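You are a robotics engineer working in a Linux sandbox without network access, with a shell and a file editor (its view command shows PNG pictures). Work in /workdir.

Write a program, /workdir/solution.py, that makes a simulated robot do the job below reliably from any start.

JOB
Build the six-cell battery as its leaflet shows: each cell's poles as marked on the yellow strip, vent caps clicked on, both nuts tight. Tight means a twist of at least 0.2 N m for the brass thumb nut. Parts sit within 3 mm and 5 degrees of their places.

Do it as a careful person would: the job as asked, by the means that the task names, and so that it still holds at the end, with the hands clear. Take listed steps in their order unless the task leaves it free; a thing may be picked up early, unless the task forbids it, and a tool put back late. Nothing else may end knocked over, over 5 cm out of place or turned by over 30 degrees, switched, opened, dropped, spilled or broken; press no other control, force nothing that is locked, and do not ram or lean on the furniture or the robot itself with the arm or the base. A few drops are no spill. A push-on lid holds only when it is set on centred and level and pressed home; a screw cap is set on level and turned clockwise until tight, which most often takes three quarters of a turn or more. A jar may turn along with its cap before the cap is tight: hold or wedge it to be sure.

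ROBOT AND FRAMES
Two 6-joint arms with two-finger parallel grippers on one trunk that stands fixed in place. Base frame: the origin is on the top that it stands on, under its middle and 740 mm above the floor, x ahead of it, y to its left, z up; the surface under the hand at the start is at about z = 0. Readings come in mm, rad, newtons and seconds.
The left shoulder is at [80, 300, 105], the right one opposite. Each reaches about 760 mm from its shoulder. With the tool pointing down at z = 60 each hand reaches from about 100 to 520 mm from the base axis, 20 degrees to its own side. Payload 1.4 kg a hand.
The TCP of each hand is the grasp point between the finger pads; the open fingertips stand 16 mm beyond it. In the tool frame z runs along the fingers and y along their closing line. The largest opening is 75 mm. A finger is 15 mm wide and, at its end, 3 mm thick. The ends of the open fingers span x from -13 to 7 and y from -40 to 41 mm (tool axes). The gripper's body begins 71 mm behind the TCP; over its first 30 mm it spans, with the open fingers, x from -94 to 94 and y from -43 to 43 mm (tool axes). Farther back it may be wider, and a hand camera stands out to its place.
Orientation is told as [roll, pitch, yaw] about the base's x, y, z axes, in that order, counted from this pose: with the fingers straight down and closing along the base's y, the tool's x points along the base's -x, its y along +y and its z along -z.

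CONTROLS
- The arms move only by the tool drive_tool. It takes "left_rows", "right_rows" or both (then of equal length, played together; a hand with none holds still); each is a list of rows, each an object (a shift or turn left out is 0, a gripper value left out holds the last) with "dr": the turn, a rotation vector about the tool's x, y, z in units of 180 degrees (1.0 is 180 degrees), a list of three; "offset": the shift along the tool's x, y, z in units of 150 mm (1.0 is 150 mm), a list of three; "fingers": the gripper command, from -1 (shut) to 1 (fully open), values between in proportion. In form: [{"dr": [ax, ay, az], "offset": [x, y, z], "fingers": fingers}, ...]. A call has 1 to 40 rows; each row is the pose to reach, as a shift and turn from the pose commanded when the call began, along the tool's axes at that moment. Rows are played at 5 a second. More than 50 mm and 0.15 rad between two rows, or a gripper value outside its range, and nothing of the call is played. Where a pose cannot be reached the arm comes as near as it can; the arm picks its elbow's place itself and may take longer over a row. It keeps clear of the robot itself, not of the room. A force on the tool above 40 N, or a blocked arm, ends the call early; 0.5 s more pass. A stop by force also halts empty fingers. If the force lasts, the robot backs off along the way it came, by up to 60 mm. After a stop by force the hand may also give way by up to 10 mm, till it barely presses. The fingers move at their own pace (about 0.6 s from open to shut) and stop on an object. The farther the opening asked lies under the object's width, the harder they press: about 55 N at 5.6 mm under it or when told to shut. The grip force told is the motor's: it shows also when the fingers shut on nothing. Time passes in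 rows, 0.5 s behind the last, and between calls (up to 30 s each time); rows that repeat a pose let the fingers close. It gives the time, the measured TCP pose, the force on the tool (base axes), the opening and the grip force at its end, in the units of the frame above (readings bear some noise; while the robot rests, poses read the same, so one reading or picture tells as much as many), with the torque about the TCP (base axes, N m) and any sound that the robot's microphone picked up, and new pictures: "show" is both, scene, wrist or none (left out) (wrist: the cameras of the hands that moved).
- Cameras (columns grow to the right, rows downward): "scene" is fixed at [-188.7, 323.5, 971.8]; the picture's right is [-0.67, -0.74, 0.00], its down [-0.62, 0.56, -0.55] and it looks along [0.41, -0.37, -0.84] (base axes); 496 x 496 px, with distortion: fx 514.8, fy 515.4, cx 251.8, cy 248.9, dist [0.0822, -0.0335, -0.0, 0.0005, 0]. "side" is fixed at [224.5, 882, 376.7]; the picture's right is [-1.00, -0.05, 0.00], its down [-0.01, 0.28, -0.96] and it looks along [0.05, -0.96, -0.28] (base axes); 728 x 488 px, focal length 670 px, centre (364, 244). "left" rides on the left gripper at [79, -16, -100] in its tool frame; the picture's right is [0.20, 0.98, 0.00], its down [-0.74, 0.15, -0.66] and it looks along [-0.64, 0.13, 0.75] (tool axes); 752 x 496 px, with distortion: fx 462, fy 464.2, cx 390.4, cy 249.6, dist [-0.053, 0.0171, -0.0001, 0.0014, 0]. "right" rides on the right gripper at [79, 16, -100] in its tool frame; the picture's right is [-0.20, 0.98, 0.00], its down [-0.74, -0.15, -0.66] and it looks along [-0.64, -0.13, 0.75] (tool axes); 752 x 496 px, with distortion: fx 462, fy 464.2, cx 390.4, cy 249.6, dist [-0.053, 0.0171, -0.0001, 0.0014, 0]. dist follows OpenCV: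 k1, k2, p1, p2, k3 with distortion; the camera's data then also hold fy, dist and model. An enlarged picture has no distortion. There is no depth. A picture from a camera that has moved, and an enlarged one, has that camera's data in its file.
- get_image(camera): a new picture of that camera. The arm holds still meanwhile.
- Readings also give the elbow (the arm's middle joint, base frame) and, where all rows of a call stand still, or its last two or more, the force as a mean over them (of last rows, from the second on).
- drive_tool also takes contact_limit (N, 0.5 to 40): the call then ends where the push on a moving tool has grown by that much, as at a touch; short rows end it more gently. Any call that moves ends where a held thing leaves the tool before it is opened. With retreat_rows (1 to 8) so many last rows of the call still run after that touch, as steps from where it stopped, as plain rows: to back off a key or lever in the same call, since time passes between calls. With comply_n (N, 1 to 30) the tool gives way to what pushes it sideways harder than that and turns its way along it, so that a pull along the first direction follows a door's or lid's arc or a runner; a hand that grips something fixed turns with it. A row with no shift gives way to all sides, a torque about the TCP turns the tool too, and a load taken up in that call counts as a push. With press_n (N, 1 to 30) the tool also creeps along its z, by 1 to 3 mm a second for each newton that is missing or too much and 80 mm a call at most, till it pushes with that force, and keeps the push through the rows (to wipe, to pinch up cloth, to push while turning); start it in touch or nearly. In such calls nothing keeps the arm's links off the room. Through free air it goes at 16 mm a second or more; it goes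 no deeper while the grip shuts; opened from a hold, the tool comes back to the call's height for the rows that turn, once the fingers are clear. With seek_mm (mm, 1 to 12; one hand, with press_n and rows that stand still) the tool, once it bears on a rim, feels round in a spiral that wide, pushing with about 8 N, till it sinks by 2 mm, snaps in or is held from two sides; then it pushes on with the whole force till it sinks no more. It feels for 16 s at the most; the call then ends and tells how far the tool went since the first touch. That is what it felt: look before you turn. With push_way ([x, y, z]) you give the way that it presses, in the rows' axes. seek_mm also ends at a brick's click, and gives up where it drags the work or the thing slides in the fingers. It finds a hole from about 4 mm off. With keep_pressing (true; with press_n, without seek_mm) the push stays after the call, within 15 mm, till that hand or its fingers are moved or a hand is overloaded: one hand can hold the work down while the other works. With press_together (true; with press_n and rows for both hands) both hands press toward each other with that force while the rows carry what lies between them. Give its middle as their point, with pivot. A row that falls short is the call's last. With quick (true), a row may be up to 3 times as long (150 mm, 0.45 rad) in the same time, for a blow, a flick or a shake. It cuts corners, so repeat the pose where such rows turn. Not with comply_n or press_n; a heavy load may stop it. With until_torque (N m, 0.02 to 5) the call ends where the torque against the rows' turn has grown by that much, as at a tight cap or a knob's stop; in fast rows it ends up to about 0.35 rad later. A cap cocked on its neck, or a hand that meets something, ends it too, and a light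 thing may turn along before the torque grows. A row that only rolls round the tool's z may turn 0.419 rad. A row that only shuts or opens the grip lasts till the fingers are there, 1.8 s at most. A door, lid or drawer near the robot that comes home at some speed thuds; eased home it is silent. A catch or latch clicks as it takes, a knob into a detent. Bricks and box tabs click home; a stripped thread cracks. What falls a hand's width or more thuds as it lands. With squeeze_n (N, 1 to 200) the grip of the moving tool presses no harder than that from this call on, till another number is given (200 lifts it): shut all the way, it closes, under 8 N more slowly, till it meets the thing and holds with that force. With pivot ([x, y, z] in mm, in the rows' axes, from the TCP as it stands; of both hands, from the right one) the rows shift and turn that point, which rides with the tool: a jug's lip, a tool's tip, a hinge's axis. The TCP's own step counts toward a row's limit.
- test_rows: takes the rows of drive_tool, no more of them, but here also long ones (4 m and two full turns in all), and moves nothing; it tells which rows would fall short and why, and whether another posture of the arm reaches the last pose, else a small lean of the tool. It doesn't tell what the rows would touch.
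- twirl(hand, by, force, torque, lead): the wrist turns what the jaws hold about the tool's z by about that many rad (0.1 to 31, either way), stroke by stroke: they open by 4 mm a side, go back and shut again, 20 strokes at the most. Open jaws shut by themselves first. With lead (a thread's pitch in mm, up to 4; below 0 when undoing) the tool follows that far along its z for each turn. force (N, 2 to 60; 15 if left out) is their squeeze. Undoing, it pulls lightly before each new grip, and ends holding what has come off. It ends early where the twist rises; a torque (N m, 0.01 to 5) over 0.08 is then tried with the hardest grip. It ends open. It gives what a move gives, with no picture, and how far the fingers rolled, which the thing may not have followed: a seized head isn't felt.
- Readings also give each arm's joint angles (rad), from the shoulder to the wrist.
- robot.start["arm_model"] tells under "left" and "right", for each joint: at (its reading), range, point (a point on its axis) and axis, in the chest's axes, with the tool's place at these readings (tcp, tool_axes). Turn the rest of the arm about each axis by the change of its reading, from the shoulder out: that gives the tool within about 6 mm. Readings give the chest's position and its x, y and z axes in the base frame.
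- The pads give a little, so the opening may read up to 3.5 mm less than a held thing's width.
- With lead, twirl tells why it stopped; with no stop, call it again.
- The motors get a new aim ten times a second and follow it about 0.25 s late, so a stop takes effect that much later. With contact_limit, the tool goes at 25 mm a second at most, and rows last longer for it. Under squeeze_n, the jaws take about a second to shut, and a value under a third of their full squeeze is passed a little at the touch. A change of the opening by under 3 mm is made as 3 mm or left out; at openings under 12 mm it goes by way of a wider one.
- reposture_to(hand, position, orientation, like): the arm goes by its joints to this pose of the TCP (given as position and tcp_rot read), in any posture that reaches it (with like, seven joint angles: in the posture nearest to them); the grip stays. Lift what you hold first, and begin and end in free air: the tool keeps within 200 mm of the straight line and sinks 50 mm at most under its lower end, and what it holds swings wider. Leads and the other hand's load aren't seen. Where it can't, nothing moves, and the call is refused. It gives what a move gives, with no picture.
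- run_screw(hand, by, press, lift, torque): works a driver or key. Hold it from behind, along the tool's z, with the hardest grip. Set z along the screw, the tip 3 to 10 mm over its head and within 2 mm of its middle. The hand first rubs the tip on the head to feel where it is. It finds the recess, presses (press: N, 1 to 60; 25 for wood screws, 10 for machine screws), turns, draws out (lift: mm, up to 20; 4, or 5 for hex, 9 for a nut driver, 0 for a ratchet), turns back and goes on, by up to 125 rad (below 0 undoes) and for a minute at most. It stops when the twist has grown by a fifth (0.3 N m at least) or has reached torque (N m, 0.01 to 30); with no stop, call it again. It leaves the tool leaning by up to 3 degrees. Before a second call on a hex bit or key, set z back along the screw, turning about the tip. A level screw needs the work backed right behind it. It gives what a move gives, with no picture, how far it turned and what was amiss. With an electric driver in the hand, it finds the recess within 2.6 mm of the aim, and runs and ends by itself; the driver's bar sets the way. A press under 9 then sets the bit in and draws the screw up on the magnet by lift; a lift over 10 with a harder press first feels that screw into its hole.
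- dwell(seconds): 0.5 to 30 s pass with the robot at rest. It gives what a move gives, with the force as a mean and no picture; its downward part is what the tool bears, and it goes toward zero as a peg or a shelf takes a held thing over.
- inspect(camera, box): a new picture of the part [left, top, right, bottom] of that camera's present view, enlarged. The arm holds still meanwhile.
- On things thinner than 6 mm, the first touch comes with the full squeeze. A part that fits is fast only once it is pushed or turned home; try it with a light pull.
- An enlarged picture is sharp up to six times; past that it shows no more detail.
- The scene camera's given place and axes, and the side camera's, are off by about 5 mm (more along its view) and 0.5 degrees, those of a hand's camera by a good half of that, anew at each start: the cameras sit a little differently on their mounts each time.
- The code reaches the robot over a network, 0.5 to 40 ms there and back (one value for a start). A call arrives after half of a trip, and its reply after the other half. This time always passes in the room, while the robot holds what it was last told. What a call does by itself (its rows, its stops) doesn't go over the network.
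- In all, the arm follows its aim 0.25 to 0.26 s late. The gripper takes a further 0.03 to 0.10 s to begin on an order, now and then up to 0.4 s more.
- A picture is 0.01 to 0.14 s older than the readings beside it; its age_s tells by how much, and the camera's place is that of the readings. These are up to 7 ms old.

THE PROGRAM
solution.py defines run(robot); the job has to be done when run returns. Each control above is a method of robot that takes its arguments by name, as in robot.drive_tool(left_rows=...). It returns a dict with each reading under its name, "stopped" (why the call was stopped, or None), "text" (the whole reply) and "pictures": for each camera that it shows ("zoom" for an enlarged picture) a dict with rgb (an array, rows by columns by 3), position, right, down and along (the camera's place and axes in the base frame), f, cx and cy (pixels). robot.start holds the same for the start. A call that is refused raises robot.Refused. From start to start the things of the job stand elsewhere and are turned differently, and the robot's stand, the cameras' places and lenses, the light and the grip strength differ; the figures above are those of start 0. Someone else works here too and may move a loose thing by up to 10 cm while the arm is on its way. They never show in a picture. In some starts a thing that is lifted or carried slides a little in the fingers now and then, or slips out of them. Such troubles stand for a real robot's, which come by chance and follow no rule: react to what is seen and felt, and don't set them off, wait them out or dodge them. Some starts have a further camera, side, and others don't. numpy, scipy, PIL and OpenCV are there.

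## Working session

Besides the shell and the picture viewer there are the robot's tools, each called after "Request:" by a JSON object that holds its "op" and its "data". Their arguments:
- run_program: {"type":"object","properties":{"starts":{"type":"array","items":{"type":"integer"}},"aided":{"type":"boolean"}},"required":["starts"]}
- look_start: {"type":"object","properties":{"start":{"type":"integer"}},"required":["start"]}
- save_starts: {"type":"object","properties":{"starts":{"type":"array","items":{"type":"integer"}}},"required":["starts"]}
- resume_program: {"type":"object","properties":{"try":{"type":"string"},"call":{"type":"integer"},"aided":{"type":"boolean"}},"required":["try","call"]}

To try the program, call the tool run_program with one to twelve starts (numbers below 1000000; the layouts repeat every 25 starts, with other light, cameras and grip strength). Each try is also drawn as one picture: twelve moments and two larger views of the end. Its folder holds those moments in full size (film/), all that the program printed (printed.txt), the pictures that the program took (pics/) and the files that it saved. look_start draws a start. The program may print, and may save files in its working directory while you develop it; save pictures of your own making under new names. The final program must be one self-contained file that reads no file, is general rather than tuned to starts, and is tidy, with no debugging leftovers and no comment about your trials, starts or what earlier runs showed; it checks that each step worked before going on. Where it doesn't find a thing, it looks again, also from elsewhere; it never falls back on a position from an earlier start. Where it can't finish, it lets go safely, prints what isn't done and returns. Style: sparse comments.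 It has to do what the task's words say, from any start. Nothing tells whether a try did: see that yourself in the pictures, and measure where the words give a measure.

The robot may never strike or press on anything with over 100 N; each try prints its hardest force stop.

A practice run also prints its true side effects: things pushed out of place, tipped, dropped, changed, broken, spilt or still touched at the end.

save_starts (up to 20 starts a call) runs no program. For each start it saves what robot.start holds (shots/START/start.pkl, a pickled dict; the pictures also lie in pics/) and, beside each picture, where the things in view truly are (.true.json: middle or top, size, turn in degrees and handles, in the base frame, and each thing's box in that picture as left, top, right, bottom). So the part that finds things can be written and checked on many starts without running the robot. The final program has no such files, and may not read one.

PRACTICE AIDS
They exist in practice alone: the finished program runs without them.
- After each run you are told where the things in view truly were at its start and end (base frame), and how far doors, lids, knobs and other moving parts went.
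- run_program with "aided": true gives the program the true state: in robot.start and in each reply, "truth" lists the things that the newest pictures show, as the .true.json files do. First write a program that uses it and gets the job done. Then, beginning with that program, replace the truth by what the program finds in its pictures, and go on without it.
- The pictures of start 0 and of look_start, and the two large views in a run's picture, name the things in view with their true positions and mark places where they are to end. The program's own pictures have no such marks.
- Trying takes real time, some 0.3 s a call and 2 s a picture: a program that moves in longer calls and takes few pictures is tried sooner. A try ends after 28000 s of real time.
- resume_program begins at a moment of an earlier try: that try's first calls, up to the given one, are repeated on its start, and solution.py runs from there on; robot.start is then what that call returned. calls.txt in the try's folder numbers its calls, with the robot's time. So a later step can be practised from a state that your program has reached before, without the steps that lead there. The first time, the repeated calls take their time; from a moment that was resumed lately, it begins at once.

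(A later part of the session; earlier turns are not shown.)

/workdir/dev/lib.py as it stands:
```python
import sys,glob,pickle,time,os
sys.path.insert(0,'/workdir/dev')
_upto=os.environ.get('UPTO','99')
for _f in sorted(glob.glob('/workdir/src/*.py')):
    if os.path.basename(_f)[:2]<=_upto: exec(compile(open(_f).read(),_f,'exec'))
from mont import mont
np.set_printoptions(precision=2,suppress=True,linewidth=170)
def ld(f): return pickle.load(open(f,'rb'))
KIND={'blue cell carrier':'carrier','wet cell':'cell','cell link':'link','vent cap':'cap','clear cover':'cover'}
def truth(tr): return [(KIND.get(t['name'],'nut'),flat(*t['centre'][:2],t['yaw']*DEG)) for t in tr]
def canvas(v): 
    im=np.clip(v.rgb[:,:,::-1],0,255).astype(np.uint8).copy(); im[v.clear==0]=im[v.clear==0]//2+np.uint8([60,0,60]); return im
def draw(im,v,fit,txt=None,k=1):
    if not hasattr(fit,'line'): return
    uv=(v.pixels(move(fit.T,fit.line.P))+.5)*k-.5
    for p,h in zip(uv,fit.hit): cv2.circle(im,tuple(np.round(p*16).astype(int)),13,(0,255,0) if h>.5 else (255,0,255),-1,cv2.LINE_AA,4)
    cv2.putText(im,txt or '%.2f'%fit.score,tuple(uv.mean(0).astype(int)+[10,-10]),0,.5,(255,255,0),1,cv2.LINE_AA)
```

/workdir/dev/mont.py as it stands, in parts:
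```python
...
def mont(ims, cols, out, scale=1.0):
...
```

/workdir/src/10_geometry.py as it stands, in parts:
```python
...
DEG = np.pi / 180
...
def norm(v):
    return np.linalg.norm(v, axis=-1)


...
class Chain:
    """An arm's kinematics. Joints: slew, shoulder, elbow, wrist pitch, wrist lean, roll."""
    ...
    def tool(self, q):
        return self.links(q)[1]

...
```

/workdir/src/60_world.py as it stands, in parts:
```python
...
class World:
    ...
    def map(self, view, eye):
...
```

Request:
{"op": "run_program", "data": {"starts": [0,5,12], "aided": true}}

```text
start 0: the program crashed; ended at 187 s after 75 calls; force stops 0; side effects: none; picture: runs/010_start0/film.png
truly, at the start (base frame, mm): blue cell carrier middle [319.0, -90.0, 72.0], turned 93.0 degrees; wet cell middle [367.0, 122.0, 53.0], turned -175.0 degrees; wet cell middle [129.0, 196.0, 53.0], turned 57.0 degrees; wet cell middle [242.0, 135.0, 53.0], turned -40.0 degrees; wet cell middle [269.0, 217.0, 53.0], turned 35.0 degrees; wet cell middle [416.0, 308.0, 53.0], turned -20.0 degrees; wet cell middle [482.0, 232.0, 53.0], turned 43.0 degrees; cell link middle [535.0, -393.0, 12.0], turned -148.0 degrees; cell link middle [227.0, -106.0, 12.0], turned -152.0 degrees; cell link middle [445.0, -243.0, 12.0], turned -75.0 degrees; cell link middle [163.0, -200.0, 12.0], turned -176.0 degrees; cell link middle [272.0, -395.0, 12.0], turned 106.0 degrees; clear cover middle [484.0, -23.0, 20.0], turned -89.0 degrees; vent cap middle [103.0, -143.0, 8.0], turned -5.0 degrees; vent cap middle [246.0, -461.0, 8.0], turned 118.0 degrees; vent cap middle [565.0, -313.0, 8.0], turned 145.0 degrees
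truly, at the end (base frame, mm): blue cell carrier middle [319.0, -90.0, 72.0], turned 93.0 degrees; wet cell middle [367.0, 122.0, 53.0], turned -175.0 degrees; wet cell middle [129.0, 196.0, 53.0], turned 57.0 degrees; wet cell middle [242.0, 135.0, 53.0], turned -40.0 degrees; wet cell middle [269.0, 217.0, 53.0], turned 35.0 degrees; wet cell middle [416.0, 308.0, 53.0], turned -20.0 degrees; wet cell middle [482.0, 232.0, 53.0], turned 43.0 degrees; cell link middle [535.0, -393.0, 12.0], turned -148.0 degrees; cell link middle [227.0, -106.0, 12.0], turned -152.0 degrees; cell link middle [445.0, -243.0, 12.0], turned -75.0 degrees; cell link middle [163.0, -200.0, 12.0], turned -176.0 degrees; cell link middle [272.0, -395.0, 12.0], turned 106.0 degrees; clear cover middle [484.0, -23.0, 20.0], turned -89.0 degrees; vent cap middle [103.0, -143.0, 8.0], turned -5.0 degrees; vent cap middle [246.0, -461.0, 8.0], turned 118.0 degrees; vent cap middle [565.0, -313.0, 8.0], turned 145.0 degrees
n=55 lin!39
   found cell [435. 316.] -19 0.74 call 34
   look 34 W cel=76 cov=82 cel=74 cel!12 cel!24 cov!15 cov!15 cov!8 cov!18 cov!19
   look 36 W cov!10 cov!17 lin!28
   look 38 W cap=54 lin=56 cov!16
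   look 40 W lin=70 lin=70 cap=73 cap=76 lin=72 cov!12 cov!16
   look 43 W car=80 cov=88 lin=82 lin=84 cap=73 cap=83
   look 44 S car=81 cov=82 cel=76 cel=79 cap=75 lea=89 cel!20
   look 45 S lin=91 lin=88 cap=73 cap=79 cov!28 cov!22
   look 46 S car=86 cov=92 lin=92 cel=70 lin=92 lin=96 cap=82 cap=84 lea=94 cel!27
   look 47 S cov=87 car=73 cel=74 cel=81 cel=83 cel=79 cel=94 nut=76 lea=66 cel=76 cel!21 cov!24 nut!23
   look 48 S cel=81 cel=81 cel=68 cel=90 nut=75 cel=74 cov!17 cov!44 nut!23
   found cap [ 148. -445.] -0 0.85 call 50
   look 50 W lin=82 lin=86 cap=82 cap=80 cov!16 cap=85
   look 53 W cel=74 cel=79 nut=79 cov!23 cov!17 lin!24
   look 55 W cel!9 cap!28
   look 58 W cov=79
   look 60 W car=85 cov=88 cel=68 cel=60 cel!46 nut=67 cov!19
   look 61 S car=84 cov=89 cel=71 cel=71 lin=94 lin=80 lin=94 cap=78 cap=79 lin=96 lea=73 cel!19
   look 62 S lin=93 cap=71 cap=70 cov!27 cov!18
   look 63 S cov=87 car=73 cel=75 cel=81 cel=83 cel=81 nut=74 cel=98 lea=65 cel=76 cel!20 cov!27
   look 64 S cel=83 cel=81 cel=58 nut=66 cel=76 cov!13 cov!16 cov!21
   look 65 S cel=81 cel=81 cel=68 nut=69 cel=91 cel=70 cov!17 cov!44 nut!21
   look 66 S car=88 cov=86 lin=94 lin=84 cap=74 cap=79 cap=83
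   look 67 S car=94 lin=93 lin=93 cap=71 cov!16 cov!14 cov!12
   look 69 W cel=72 nut=65 cov!13 cov!22
   look 71 W lin=68 cap=59 lin=91 cov!21 cov!9 cov!25
   look 73 W cap=80 cov!38 nut!7
   look 75 W car=85 cov=91 cel=74 lin=83 lin=81 cap=68 cap=79 cap=78
{'leaflet': 1, 'carrier': 1, 'cell': 5, 'cover': 1, 'link': 5, 'cap': 6, 'nut': 2} 90.0 [[ 0.  0.  4. -4.  4. -1.]
 [ 0.  0.  0.  0.  0.  0.]] [-999. -544.] [774. 814.] 75 186.6 198.75352239608765 67.631801471
/workdir/runs/010_start0 2 True <run_path>
Traceback (most recent call last):
  File "solution.py", line 1569, in run
    dump(rig,'rig.pkl')
    ~~~~^^^^^^^^^^^^^^^
  File "solution.py", line 1558, in dump
    try: pickle.dump((obj,D.n),open(name,'wb'))
         ~~~~~~~~~~~^^^^^^^^^^^^^^^^^^^^^^^^^^^
_pickle.PicklingError: Can't pickle <class '<run_path>.Rig'>: import of module '<run_path>' failed

start 5: the program crashed; ended at 150 s after 58 calls; force stops 0; side effects: none; picture: runs/010_start5/film.png
truly, at the start (base frame, mm): blue cell carrier middle [370.0, -11.0, 72.0], turned 91.0 degrees; wet cell middle [104.0, 106.0, 53.0], turned 92.0 degrees; wet cell middle [481.0, 281.0, 53.0], turned 121.0 degrees; wet cell middle [265.0, -57.0, 53.0], turned -162.0 degrees; wet cell middle [394.0, 224.0, 53.0], turned 31.0 degrees; wet cell middle [256.0, 244.0, 53.0], turned 60.0 degrees; wet cell middle [388.0, 367.0, 53.0], turned 56.0 degrees; cell link middle [509.0, -233.0, 12.0], turned 16.0 degrees; cell link middle [601.0, -319.0, 12.0], turned 68.0 degrees; cell link middle [306.0, -332.0, 12.0], turned -168.0 degrees; cell link middle [190.0, -155.0, 12.0], turned -71.0 degrees; clear cover middle [470.0, -34.0, 20.0], turned -92.0 degrees; vent cap middle [271.0, -133.0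, 8.0], turned 171.0 degrees; vent cap middle [144.0, -76.0, 8.0], turned -115.0 degrees; vent cap middle [601.0, -226.0, 8.0], turned 37.0 degrees; vent cap middle [498.0, -313.0, 8.0], turned 174.0 degrees
truly, at the end (base frame, mm): blue cell carrier middle [370.0, -11.0, 72.0], turned 91.0 degrees; wet cell middle [104.0, 106.0, 53.0], turned 92.0 degrees; wet cell middle [481.0, 281.0, 53.0], turned 121.0 degrees; wet cell middle [265.0, -57.0, 53.0], turned -162.0 degrees; wet cell middle [394.0, 224.0, 53.0], turned 31.0 degrees; wet cell middle [256.0, 244.0, 53.0], turned 60.0 degrees; wet cell middle [388.0, 367.0, 53.0], turned 56.0 degrees; cell link middle [509.0, -233.0, 12.0], turned 16.0 degrees; cell link middle [601.0, -319.0, 12.0], turned 68.0 degrees; cell link middle [306.0, -332.0, 12.0], turned -168.0 degrees; cell link middle [190.0, -155.0, 12.0], turned -71.0 degrees; cell link middle [281.0, 140.0, 12.0], turned 112.0 degrees; clear cover middle [470.0, -34.0, 20.0], turned -92.0 degrees; vent cap middle [271.0, -133.0, 8.0], turned 171.0 degrees; vent cap middle [144.0, -76.0, 8.0], turned -115.0 degrees; vent cap middle [601.0, -226.0, 8.0], turned 37.0 degrees
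call 21
   found link [ 199. -149.] 108 0.90 call 21
   found cap [154. -69.] 0 0.79 call 21
   found cap [ 282. -128.] -0 0.68 call 21
   found nut [ 372. -222.] 0 0.88 call 21
   look 21 W car!25 cel=68 cov!24 lin=90 lin!30 cap=79 cap=68 cap!23 cap!84 nut!12 nut=88 nut!46
   found carrier [377.  -5.] 91 0.88 call 23
   found cover [477. -28.] 88 0.89 call 23
   look 23 W cel=57 lin=53 cel=77 cel!19 car=89 cel=70 cov=90
   found link [ 314. -330.] 12 0.91 call 25
   found cap [ 297. -258.] -0 0.86 call 25
   found cap [ 508. -314.] 0 0.84 call 25
   look 25 W lin=85 nut=87 cov!11 cov!21 lin=91 cap=86 cap=84
   look 28 W cel!21 cov!9 cov!35
   found link [ 614. -319.] 67 0.75 call 31
   look 31 W cov=58 cap=86 cap=80 cov!24 lin=61 lin=75
   look 32 S car=73 cov=76 cel=82 cel=87 cel=82 cel=79 lin=79 cap!87 lea=88
   look 33 S car=71 cov=77 cel=84 cel=81 lin=81 cap=77
   found cap [ 151. -283.] 0 0.71 call 35
   look 35 W lin=91 cap=77 cov!22 cov!21 cov!12 cap=71
   look 38 W cel=81 cel=80 cel=86 cov!24 cov!14 cov!34 cov!18 nut!19
   look 40 W cap=68 cap=73 nut=88 cap=62 lin=96 cov!9 nut!13
   look 43 W cov!23 cov!25 cap!46 nut=62
   look 45 W cov=71
   look 46 S car=77 cel=81 cel=86 cel=80 cel=79 cov=62 lin=76 lea=90 cov!19
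   found cell [273. -55.] -162 0.71 call 47
   look 47 S car=65 cov=85 cel=86 cel=83 lin=78 cap=71 cel=71
   look 48 S car=72 cov=71 cel=84 cel=68 cel=77 lin=71 cap=78 cov!32 cov!36 cov!10 nut!19
   look 50 W car=82 cov=93 cel=66 cel=67 cel=63 cel!33 cel!49
   look 53 W cov!15 nut!8 nut!12 nut!15
   look 55 W cov!7 cov!5 lin!36
   found link [ 517. -229.] 17 0.76 call 58
   look 58 W lin=84 cap=84 cap=74 cov!18 cov!18 lin=76
{'leaflet': 1, 'carrier': 1, 'cell': 6, 'cover': 1, 'link': 5, 'cap': 6, 'nut': 1} 44.0 [[ 4. -3.  4. -1.  0.  0.]
 [ 0.  0.  0.  0.  0.  0.]] [-999. -454.] [764. 804.] 58 149.7 150.2199306488037 45.190243275
/workdir/runs/010_start5 2 True <run_path>
Traceback (most recent call last):
  File "solution.py", line 1569, in run
    dump(rig,'rig.pkl')
    ~~~~^^^^^^^^^^^^^^^
  File "solution.py", line 1558, in dump
    try: pickle.dump((obj,D.n),open(name,'wb'))
         ~~~~~~~~~~~^^^^^^^^^^^^^^^^^^^^^^^^^^^
_pickle.PicklingError: Can't pickle <class '<run_path>.Rig'>: import of module '<run_path>' failed

start 12: the program crashed; ended at 144 s after 58 calls; force stops 0; side effects: none; picture: runs/010_start12/film.png
truly, at the start (base frame, mm): blue cell carrier middle [284.0, -33.0, 72.0], turned -92.0 degrees; wet cell middle [196.0, 225.0, 53.0], turned 67.0 degrees; wet cell middle [231.0, 322.0, 53.0], turned 85.0 degrees; wet cell middle [182.0, 1.0, 53.0], turned -10.0 degrees; wet cell middle [355.0, 392.0, 53.0], turned 165.0 degrees; wet cell middle [442.0, 200.0, 53.0], turned 2.0 degrees; wet cell middle [267.0, 252.0, 53.0], turned -179.0 degrees; cell link middle [279.0, -306.0, 12.0], turned -145.0 degrees; cell link middle [214.0, -79.0, 12.0], turned -86.0 degrees; cell link middle [63.0, -142.0, 12.0], turned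 85.0 degrees; cell link middle [196.0, -387.0, 12.0], turned -140.0 degrees; cell link middle [122.0, -101.0, 12.0], turned -81.0 degrees; clear cover middle [424.0, -22.0, 20.0], turned -87.0 degrees; vent cap middle [204.0, -189.0, 8.0], turned -55.0 degrees; vent cap middle [160.0, -145.0, 8.0], turned -13.0 degrees; vent cap middle [-10.0, -291.0, 8.0], turned 13.0 degrees
truly, at the end (base frame, mm): blue cell carrier middle [284.0, -33.0, 72.0], turned -92.0 degrees; wet cell middle [196.0, 225.0, 53.0], turned 67.0 degrees; wet cell middle [231.0, 322.0, 53.0], turned 85.0 degrees; wet cell middle [182.0, 1.0, 53.0], turned -10.0 degrees; wet cell middle [355.0, 392.0, 53.0], turned 165.0 degrees; wet cell middle [442.0, 200.0, 53.0], turned 2.0 degrees; wet cell middle [267.0, 252.0, 53.0], turned -179.0 degrees; cell link middle [279.0, -306.0, 12.0], turned -145.0 degrees; cell link middle [214.0, -79.0, 12.0], turned -86.0 degrees; cell link middle [63.0, -142.0, 12.0], turned 85.0 degrees; cell link middle [196.0, -387.0, 12.0], turned -140.0 degrees; cell link middle [122.0, -101.0, 12.0], turned -81.0 degrees; clear cover middle [424.0, -22.0, 20.0], turned -87.0 degrees; vent cap middle [204.0, -189.0, 8.0], turned -55.0 degrees; vent cap middle [160.0, -145.0, 8.0], turned -13.0 degrees; vent cap middle [-10.0, -291.0, 8.0], turned 13.0 degrees
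27.] 0 0.71 call 20
   look 20 W car=87 cov=85 cap=84 cap=74 cap=75 cov!32 cap!28 nut=71
   look 22 W cel=78 cel=77 cel=74 cel=75
   found link [222. -94.] 94 0.82 call 24
   look 24 W car=85 cov=71 lin=78 lin=72 lin=61 lin=73 cap=76 cap=65 cap=84 cel=70 lin=82
   found cell [203. 212.] 67 0.71 call 27
   look 27 W car=83 cov=92 cel!49 lin=70 lin=82 cel=77 nut=80 cap=63 cap=67 cap=73 cel=57 cel=71 cel!17 cel!31 cov!16 nut!20
   look 29 W car=79 cov=94 cel=73 cel=65 cel=58 lin=80 cel=74 lin=79 cel!0 nut=79 cap=66 cap=73 cel=56 cel!22 cov!15 nut!24
   look 31 W car=79 cov=92 cel=72 cel=64 cel=61 lin=81 cel=76 lin=76 nut=82 cap=65 cap=70 cap=69 cel=60 cel!26 cov!12 cov!46 nut!20
   look 33 W cov=88 cel=85 cov!25
   look 36 W car=68 lin=91 lin=87 nut=67 cap=79 cap=79 cap=75 cov!20
   found cap [  -4. -308.] -0 0.84 call 38
   look 38 W lin=73 cov!19 cov=56 cap=84 nut!17 nut!11
   look 40 W car=90 cov=93 cap=75 cap=65 nut=78
   look 43 W lin=91 lin=62 cov!13
   look 44 S cov=91 car=99 cel=82 cap=81 cap=86 lea=84
   look 45 S car=86 cov=78 lin=71 lin=90 lin=91 lin=82 lin=55 cap=88 cap=83 cap=80 cap=83 cap=87 cel=70 cov!12
   look 46 S cov=89 cel=81 cel=85 cel=87 cel=73 cel=82 lea=82 cov!21 nut!28
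   look 47 S cov=86 lea!45
   look 50 W cov!43 lin!24 nut!18
   found nut [328. 176.] 0 0.74 call 52
   look 52 W car=81 cov=93 cel=83 nut=84 cap=78 lin=75 cov!13 cov!53 cap!29 nut=74
   look 54 W cel=84 cel=83 cel=64 cel=85 cel=78 cov!15 cov!18
   look 56 W car=66 lin=90 lin=81 nut=63 cap=79 cap=76 cap=70 cap=74 cov!19
   found cell [190. -12.] -10 0.75 call 58
   look 58 W car=86 lin!44 lin=71 lin=76 cap=76 cap=86 cap=83 lin=90 cap=85 cel=75
{'leaflet': 1, 'carrier': 1, 'cell': 6, 'cover': 1, 'link': 5, 'cap': 6, 'nut': 2} -81.0 [[  0.   0.   0.   0.   0.   0.]
 [-27.  32.  -7.  20. -14.   0.]] [-999. -514.] [704. 864.] 58 144.5 157.2196912765503 54.616529898
/workdir/runs/010_start12 2 True <run_path>
Traceback (most recent call last):
  File "solution.py", line 1569, in run
    dump(rig,'rig.pkl')
    ~~~~^^^^^^^^^^^^^^^
  File "solution.py", line 1558, in dump
    try: pickle.dump((obj,D.n),open(name,'wb'))
         ~~~~~~~~~~~^^^^^^^^^^^^^^^^^^^^^^^^^^^
_pickle.PicklingError: Can't pickle <class '<run_path>.Rig'>: import of module '<run_path>' failed
```

```bash
cd /workdir; head -50 runs/010_start0/printed.txt | cut -c1-150; echo; head -42 runs/010_start5/printed.txt | cut -c1-150; cat dev/mont.py
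```

```text
   found leaflet [573.  -9.] 1 0.82 call 11
   found carrier [339. -86.] 93 0.71 call 11
   found cell [260. 141.] -39 0.69 call 11
   found cell [144. 200.] 58 0.70 call 11
   found cell [503. 241.] 44 0.63 call 11
   found cell [387. 129.] -175 0.68 call 11
   found cover [508. -16.] 92 0.95 call 11
   found link [ 247. -102.] 28 0.83 call 11
   found link [ 183. -197.] 5 0.83 call 11
   found link [ 567. -391.] 31 0.84 call 11
   found link [ 472. -240.] 106 0.80 call 11
   found link [ 299. -393.] 109 0.94 call 11
   found nut [195. 199.] -0 0.75 call 11
   look 11 S lea=82 car=70 cel=69 cel=69 cel=64 cel=63 cel=68 cel!32 cov!13 cov!20 cov=95 lin=81 lin=83 lin=82 lin=81 lin=94 cap=60 nut=75 nut!20 nut!
   found cap [ 449. -180.] -0 0.80 call 12
   found cap [ 596. -309.] 0 0.84 call 12
   found cap [ 545. -442.] 0 0.83 call 12
   look 12 S car=86 cov=87 lin=95 lin=86 lin=91 lin=83 lin=89 lea=95 cap=80 cap=84 cap=83
   look 13 S cov=85 car=65 cel=77 cel=85 cel=80 lea=91 cel=73 cel!16 cov!17
   found cap [ 125. -141.] -0 0.74 call 14
   look 14 S car=81 cel=80 cel=70 lin=96 lin=92 nut!0 cov!25 cov!16 cap=74
   look 15 S cel=83 cel=78 nut=71 cel=70 cov!26
   look 16 S lin=81 lin=91 cov!18 cov!20 cov!17 lin=89
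   look 17 S cov=84 lin=83 cap=81 cap=81 lea=94
   look 18 S car=73 cov=84 lin=95 lin=82 lin=82 cap=81 cap=84 cap=84 lea=97
   found cap [ 275. -462.] 0 0.75 call 20
   look 20 W car=77 cel=82 cel=66 cov=79 nut=78 lin=86 lin=82 lin=82 cap=81 cap=82 cap=84 cap=77 cov!15 cap=75
   found nut [374. 247.] -0 0.75 call 22
   look 22 W car=81 cel=76 cel=73 cov=79 cel=72 cel!19 nut=80 lin=70 lin=74 cel=75 cap!31 nut=75
   look 24 W car=81 cel=74 cel=73 cov=77 cel=70 cel!19 nut=76 nut=89 lin=71 lin=65 cel=76
   look 27 W car=85 cov=89 cel=75 cel=69 lin=88 nut=76 cap=67 cel!35 nut!23
   look 29 W car=83 cov=85 cel=61 cel=79 cel=62 lin=87 lin=81 cap=80 nut=71 cap=73 cel=59 cov!22
   look 31 W car=80 cov=81 cel=65 cel=75 lin=77 cel!55 nut=83 lin=78 cel!20 cap=68 lin=76 cel!24 cel!28 cov!13 cov!30 lin=55 lin!39
   found cell [435. 316.] -19 0.74 call 34
   look 34 W cel=76 cov=82 cel=74 cel!12 cel!24 cov!15 cov!15 cov!8 cov!18 cov!19
   look 36 W cov!10 cov!17 lin!28
   look 38 W cap=54 lin=56 cov!16
   look 40 W lin=70 lin=70 cap=73 cap=76 lin=72 cov!12 cov!16
   look 43 W car=80 cov=88 lin=82 lin=84 cap=73 cap=83
   look 44 S car=81 cov=82 cel=76 cel=79 cap=75 lea=89 cel!20
   look 45 S lin=91 lin=88 cap=73 cap=79 cov!28 cov!22
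   look 46 S car=86 cov=92 lin=92 cel=70 lin=92 lin=96 cap=82 cap=84 lea=94 cel!27
   look 47 S cov=87 car=73 cel=74 cel=81 cel=83 cel=79 cel=94 nut=76 lea=66 cel=76 cel!21 cov!24 nut!23
   look 48 S cel=81 cel=81 cel=68 cel=90 nut=75 cel=74 cov!17 cov!44 nut!23
   found cap [ 148. -445.] -0 0.85 call 50
   look 50 W lin=82 lin=86 cap=82 cap=80 cov!16 cap=85
   look 53 W cel=74 cel=79 nut=79 cov!23 cov!17 lin!24
   look 55 W cel!9 cap!28
   look 58 W cov=79
   look 60 W car=85 cov=88 cel=68 cel=60 cel!46 nut=67 cov!19

   found leaflet [554.  57.] 1 0.77 call 11
   found cell [258. 247.] 59 0.76 call 11
   found cell [486. 284.] 121 0.66 call 11
   found cell [392. 371.] 56 0.73 call 11
   found cell [399. 227.] 32 0.64 call 11
   found link [284. 143.] 111 0.73 call 11
   look 11 S lea=77 car=60 car=60 cel=76 cel=67 cel=58 cel=67 cel=73 cel=64 cov!40 cov!43 lin=73 cap=66 nut!17 nut=55
   found cap [ 609. -229.] -0 0.71 call 12
   look 12 S cel=81 cel=85 cel=79 cel=78 lin=78 lea=92 car=73 cov!32 cov!26 cap=71
   look 13 S cel=81 cel=62 lin=71 cap=79 car=65 car=54 cel=79 cov!31 cov!24 cov!43 cov!41 cov!25
   look 15 W cel=76 cel=79 cel=72 cel=83 lin=65 cov!26 nut!18 nut!16 nut!16
   look 17 W cel=75 cel=82 cel=67 cel=81 lin=69 cov!19 nut!16
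   look 19 W cel=72 cel=82 cel=67 cel=81 lin=67 cov!19 nut!22
   found cell [117. 114.] 91 0.69 call 21
   found link [ 199. -149.] 108 0.90 call 21
   found cap [154. -69.] 0 0.79 call 21
   found cap [ 282. -128.] -0 0.68 call 21
   found nut [ 372. -222.] 0 0.88 call 21
   look 21 W car!25 cel=68 cov!24 lin=90 lin!30 cap=79 cap=68 cap!23 cap!84 nut!12 nut=88 nut!46
   found carrier [377.  -5.] 91 0.88 call 23
   found cover [477. -28.] 88 0.89 call 23
   look 23 W cel=57 lin=53 cel=77 cel!19 car=89 cel=70 cov=90
   found link [ 314. -330.] 12 0.91 call 25
   found cap [ 297. -258.] -0 0.86 call 25
   found cap [ 508. -314.] 0 0.84 call 25
   look 25 W lin=85 nut=87 cov!11 cov!21 lin=91 cap=86 cap=84
   look 28 W cel!21 cov!9 cov!35
   found link [ 614. -319.] 67 0.75 call 31
   look 31 W cov=58 cap=86 cap=80 cov!24 lin=61 lin=75
   look 32 S car=73 cov=76 cel=82 cel=87 cel=82 cel=79 lin=79 cap!87 lea=88
   look 33 S car=71 cov=77 cel=84 cel=81 lin=81 cap=77
   found cap [ 151. -283.] 0 0.71 call 35
   look 35 W lin=91 cap=77 cov!22 cov!21 cov!12 cap=71
   look 38 W cel=81 cel=80 cel=86 cov!24 cov!14 cov!34 cov!18 nut!19
   look 40 W cap=68 cap=73 nut=88 cap=62 lin=96 cov!9 nut!13
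   look 43 W cov!23 cov!25 cap!46 nut=62
   look 45 W cov=71
   look 46 S car=77 cel=81 cel=86 cel=80 cel=79 cov=62 lin=76 lea=90 cov!19
   found cell [273. -55.] -162 0.71 call 47
   look 47 S car=65 cov=85 cel=86 cel=83 lin=78 cap=71 cel=71
   look 48 S car=72 cov=71 cel=84 cel=68 cel=77 lin=71 cap=78 cov!32 cov!36 cov!10 nut!19
   look 50 W car=82 cov=93 cel=66 cel=67 cel=63 cel!33 cel!49
import sys, cv2, numpy as np
def mont(ims, cols, out, scale=1.0):
    ims=[cv2.imread(i) if isinstance(i,str) else i for i in ims]
    h=max(i.shape[0] for i in ims); w=max(i.shape[1] for i in ims)
    rows=(len(ims)+cols-1)//cols
    M=np.zeros((rows*h,cols*w,3),np.uint8)
    for k,i in enumerate(ims):
        if i.ndim==2: i=cv2.cvtColor(i,cv2.COLOR_GRAY2BGR)
        M[k//cols*h:k//cols*h+i.shape[0],k%cols*w:k%cols*w+i.shape[1]]=i
    if scale!=1: M=cv2.resize(M,None,fx=scale,fy=scale,interpolation=cv2.INTER_AREA if scale<1 else cv2.INTER_CUBIC)
    cv2.imwrite(out,M)
if __name__=='__main__':
    mont(sys.argv[4:],int(sys.argv[2]),sys.argv[1],float(sys.argv[3]))
```

```bash
cd /workdir; cat > dev/vs.py <<'E'
import sys,glob,cv2
sys.path.insert(0,'/workdir/dev')
from mont import mont
d=glob.glob('/workdir/runs/'+sys.argv[1])[0]; fs=[]
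for a in sys.argv[4:]:
    if '-' in a:
        lo,hi=map(int,a.split('-')); fs+=[f for f in sorted(glob.glob(d+'/v*.jpg')) if lo<=int(f[-8:-4])<=hi]
    else: fs.append(d+'/v%04d.jpg'%int(a))
mont([cv2.imread(f) for f in fs],int(sys.argv[2]),'/workdir/dev/m1.png',float(sys.argv[3]))
E
python3 dev/vs.py 010_start0 3 0.7 20-40
```

```text
(no output)
```

View /workdir/dev/m1.png

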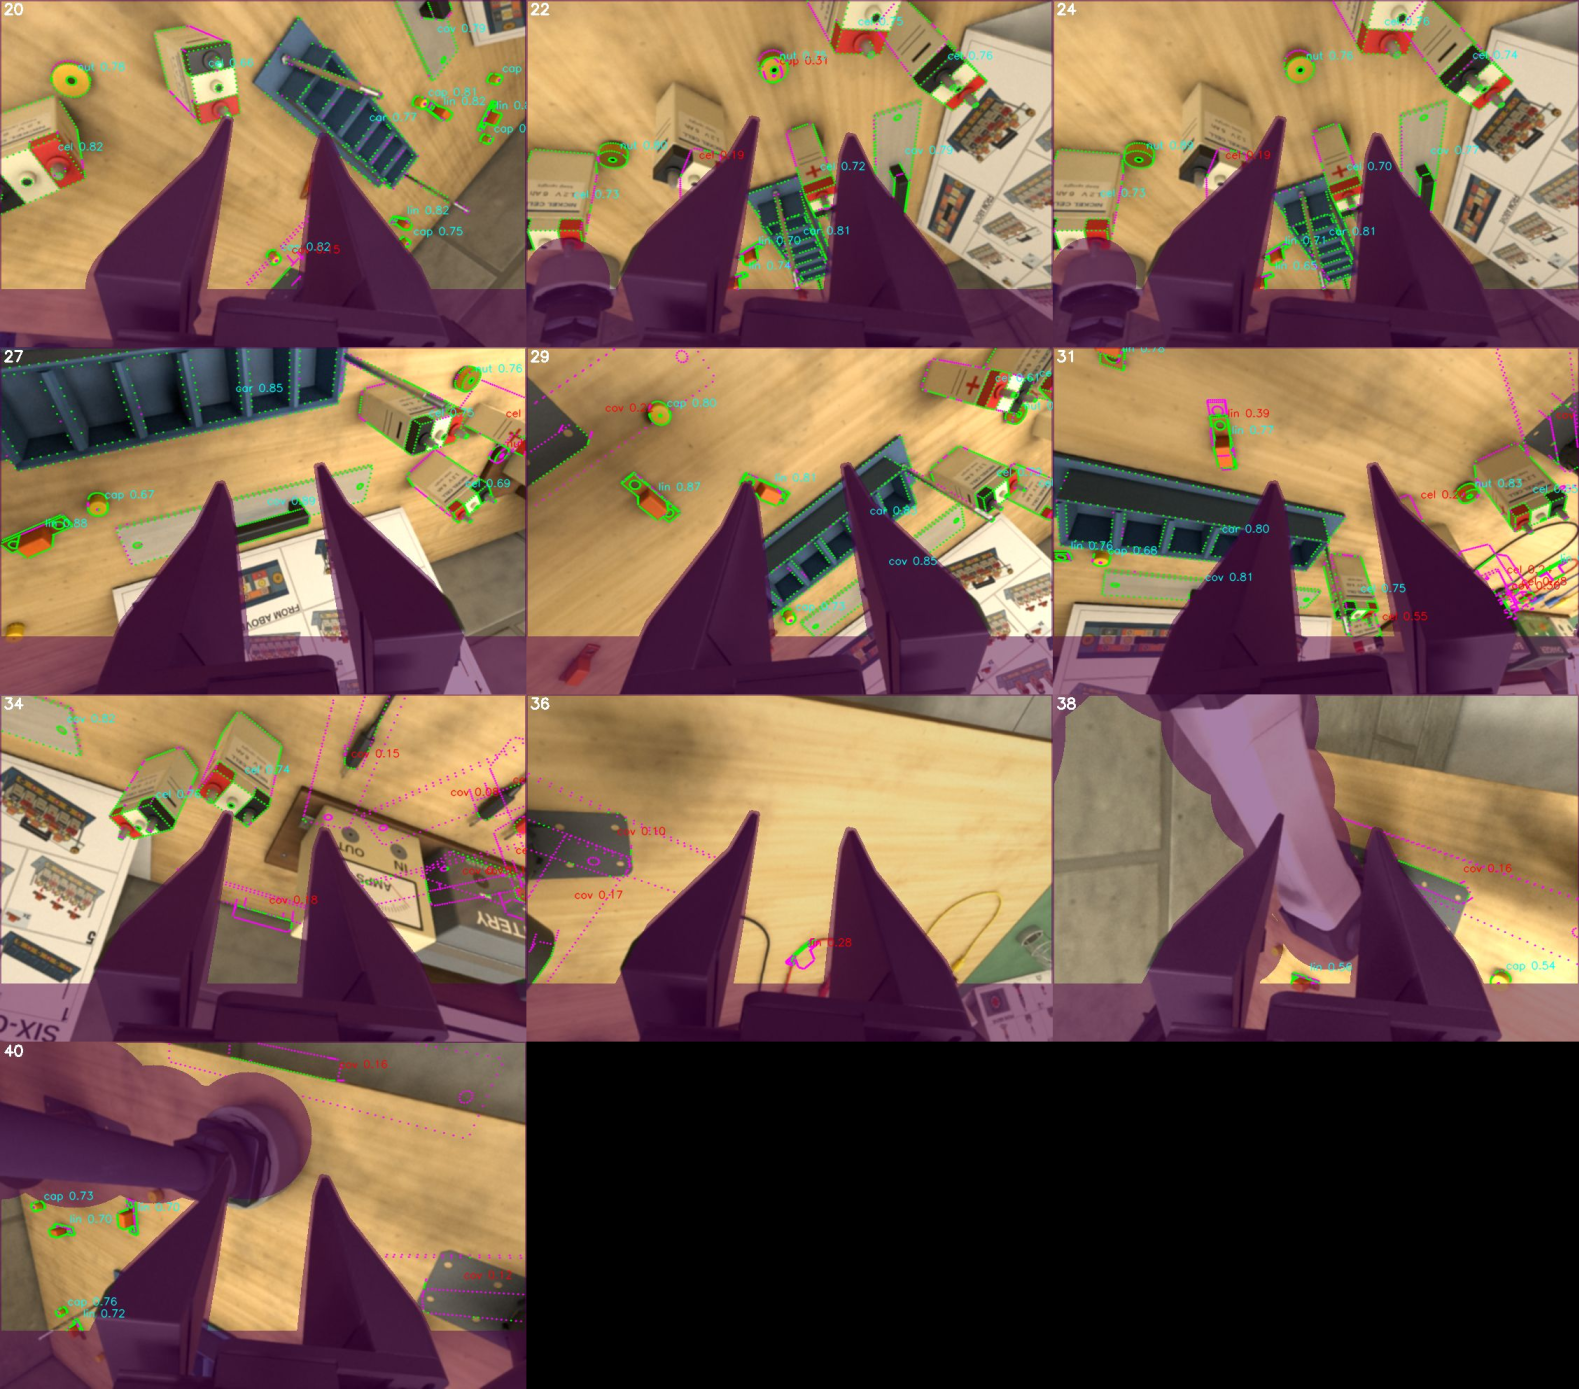

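```bash
cd /workdir/dev; cat > t11.py <<'E'
from lib import *
for d in sorted(glob.glob('/workdir/runs/'+sys.argv[1])):
    if not os.path.exists(d+'/world.pkl'): print(d,'none'); continue
    w=ld(d+'/world.pkl'); tr=truth(ld(d+'/truth.pkl')); E=[]; Pp=[]
    for k,T in tr:
        m=[S for kk,S in w['things'] if kk==k and norm((S-T)[:2,3])<40]
        if m: m.sort(key=lambda S:norm((S-T)[:2,3])); E.append((m[0]-T)[:2,3]); Pp.append(T[:2,3])
    E=np.array(E); Pp=np.array(Pp)-(300,0); A=np.r_[np.c_[np.ones(len(E)),0*E[:,0],-Pp[:,1],Pp[:,0]],np.c_[0*E[:,0],np.ones(len(E)),Pp[:,0],Pp[:,1]]]; x=np.linalg.lstsq(A,E.T.ravel(),rcond=None)[0]
    print(d.split('/')[-1],len(w['things']),len(E),'/',len(tr),'shift',x[:2],'rot %.2f scale %.4f'%(x[2]/DEG,x[3]),'res %.2f'%(A@x-E.T.ravel()).std(),'stands',*[(a['stand'][:3,3]-(60,300*s,105)).round(1) for a,s in zip(w['arms'],(1,-1))],'strip %.0f'%w['strip'],w['floor']['lo'][1],w['floor']['hi'])
E
python3 t11.py '010*'; python3 -c "
from lib import *
for st in (0,5,12):
    s=ld(f'/workdir/shots/{st}/start.pkl'); print(s['arm_model']['left']['point'][0],s['chest position'],s['pictures']['scene']['position'])
R=ld('armerr.pkl')
for k,v in R.items():
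    K=Chain(ld(f'/workdir/shots/{k[0]}/start.pkl')['arm_model'][k[1]],[0,0,105])
    E=np.array([x[3][:3,3]-K.tool(x[1])[:3,3] for x in v]); print(k,E.mean(0),E.std(0))
"
```

```text
010_start0 21 15 / 16 shift [21.86  4.68] rot 0.84 scale 0.0075 res 0.30 stands [ 9.4 -0.1  1. ] [16.9  2.3  1.3] strip 90 -544.0 [774. 814.]
010_start12 22 16 / 16 shift [  7.66 -13.41] rot -0.06 scale 0.0052 res 0.40 stands [ 17.7 -10.7  -3.7] [ -1.1 -13.8  -0.7] strip -81 -514.0 [704. 864.]
010_start5 21 16 / 16 shift [6.64 4.15] rot 0.11 scale 0.0046 res 0.50 stands [-12.7   4.7   3.3] [6.7 0.5 2. ] strip 44 -454.0 [764. 804.]
[60.0, 300.0, -40.9] [-0.0, 0.2, 104.8] [-188.7  323.5  971.8]
[60.0, 300.0, -40.9] [0.0, 0.1, 105.0] [-281.9  627.1  531.7]
[60.0, 300.0, -40.9] [0.1, 0.2, 105.0] [-279.5 1008.6 1386.1]
(0, 'left') [-0.01 -4.49  3.42] [2.21 2.93 2.89]
(0, 'right') [-3.88  1.61  0.86] [2.74 4.42 3.72]
(10, 'left') [-6.75 -3.93  4.23] [3.11 3.96 2.1 ]
(10, 'right') [ 2.38 -5.28 -4.22] [3.52 3.32 3.1 ]
```

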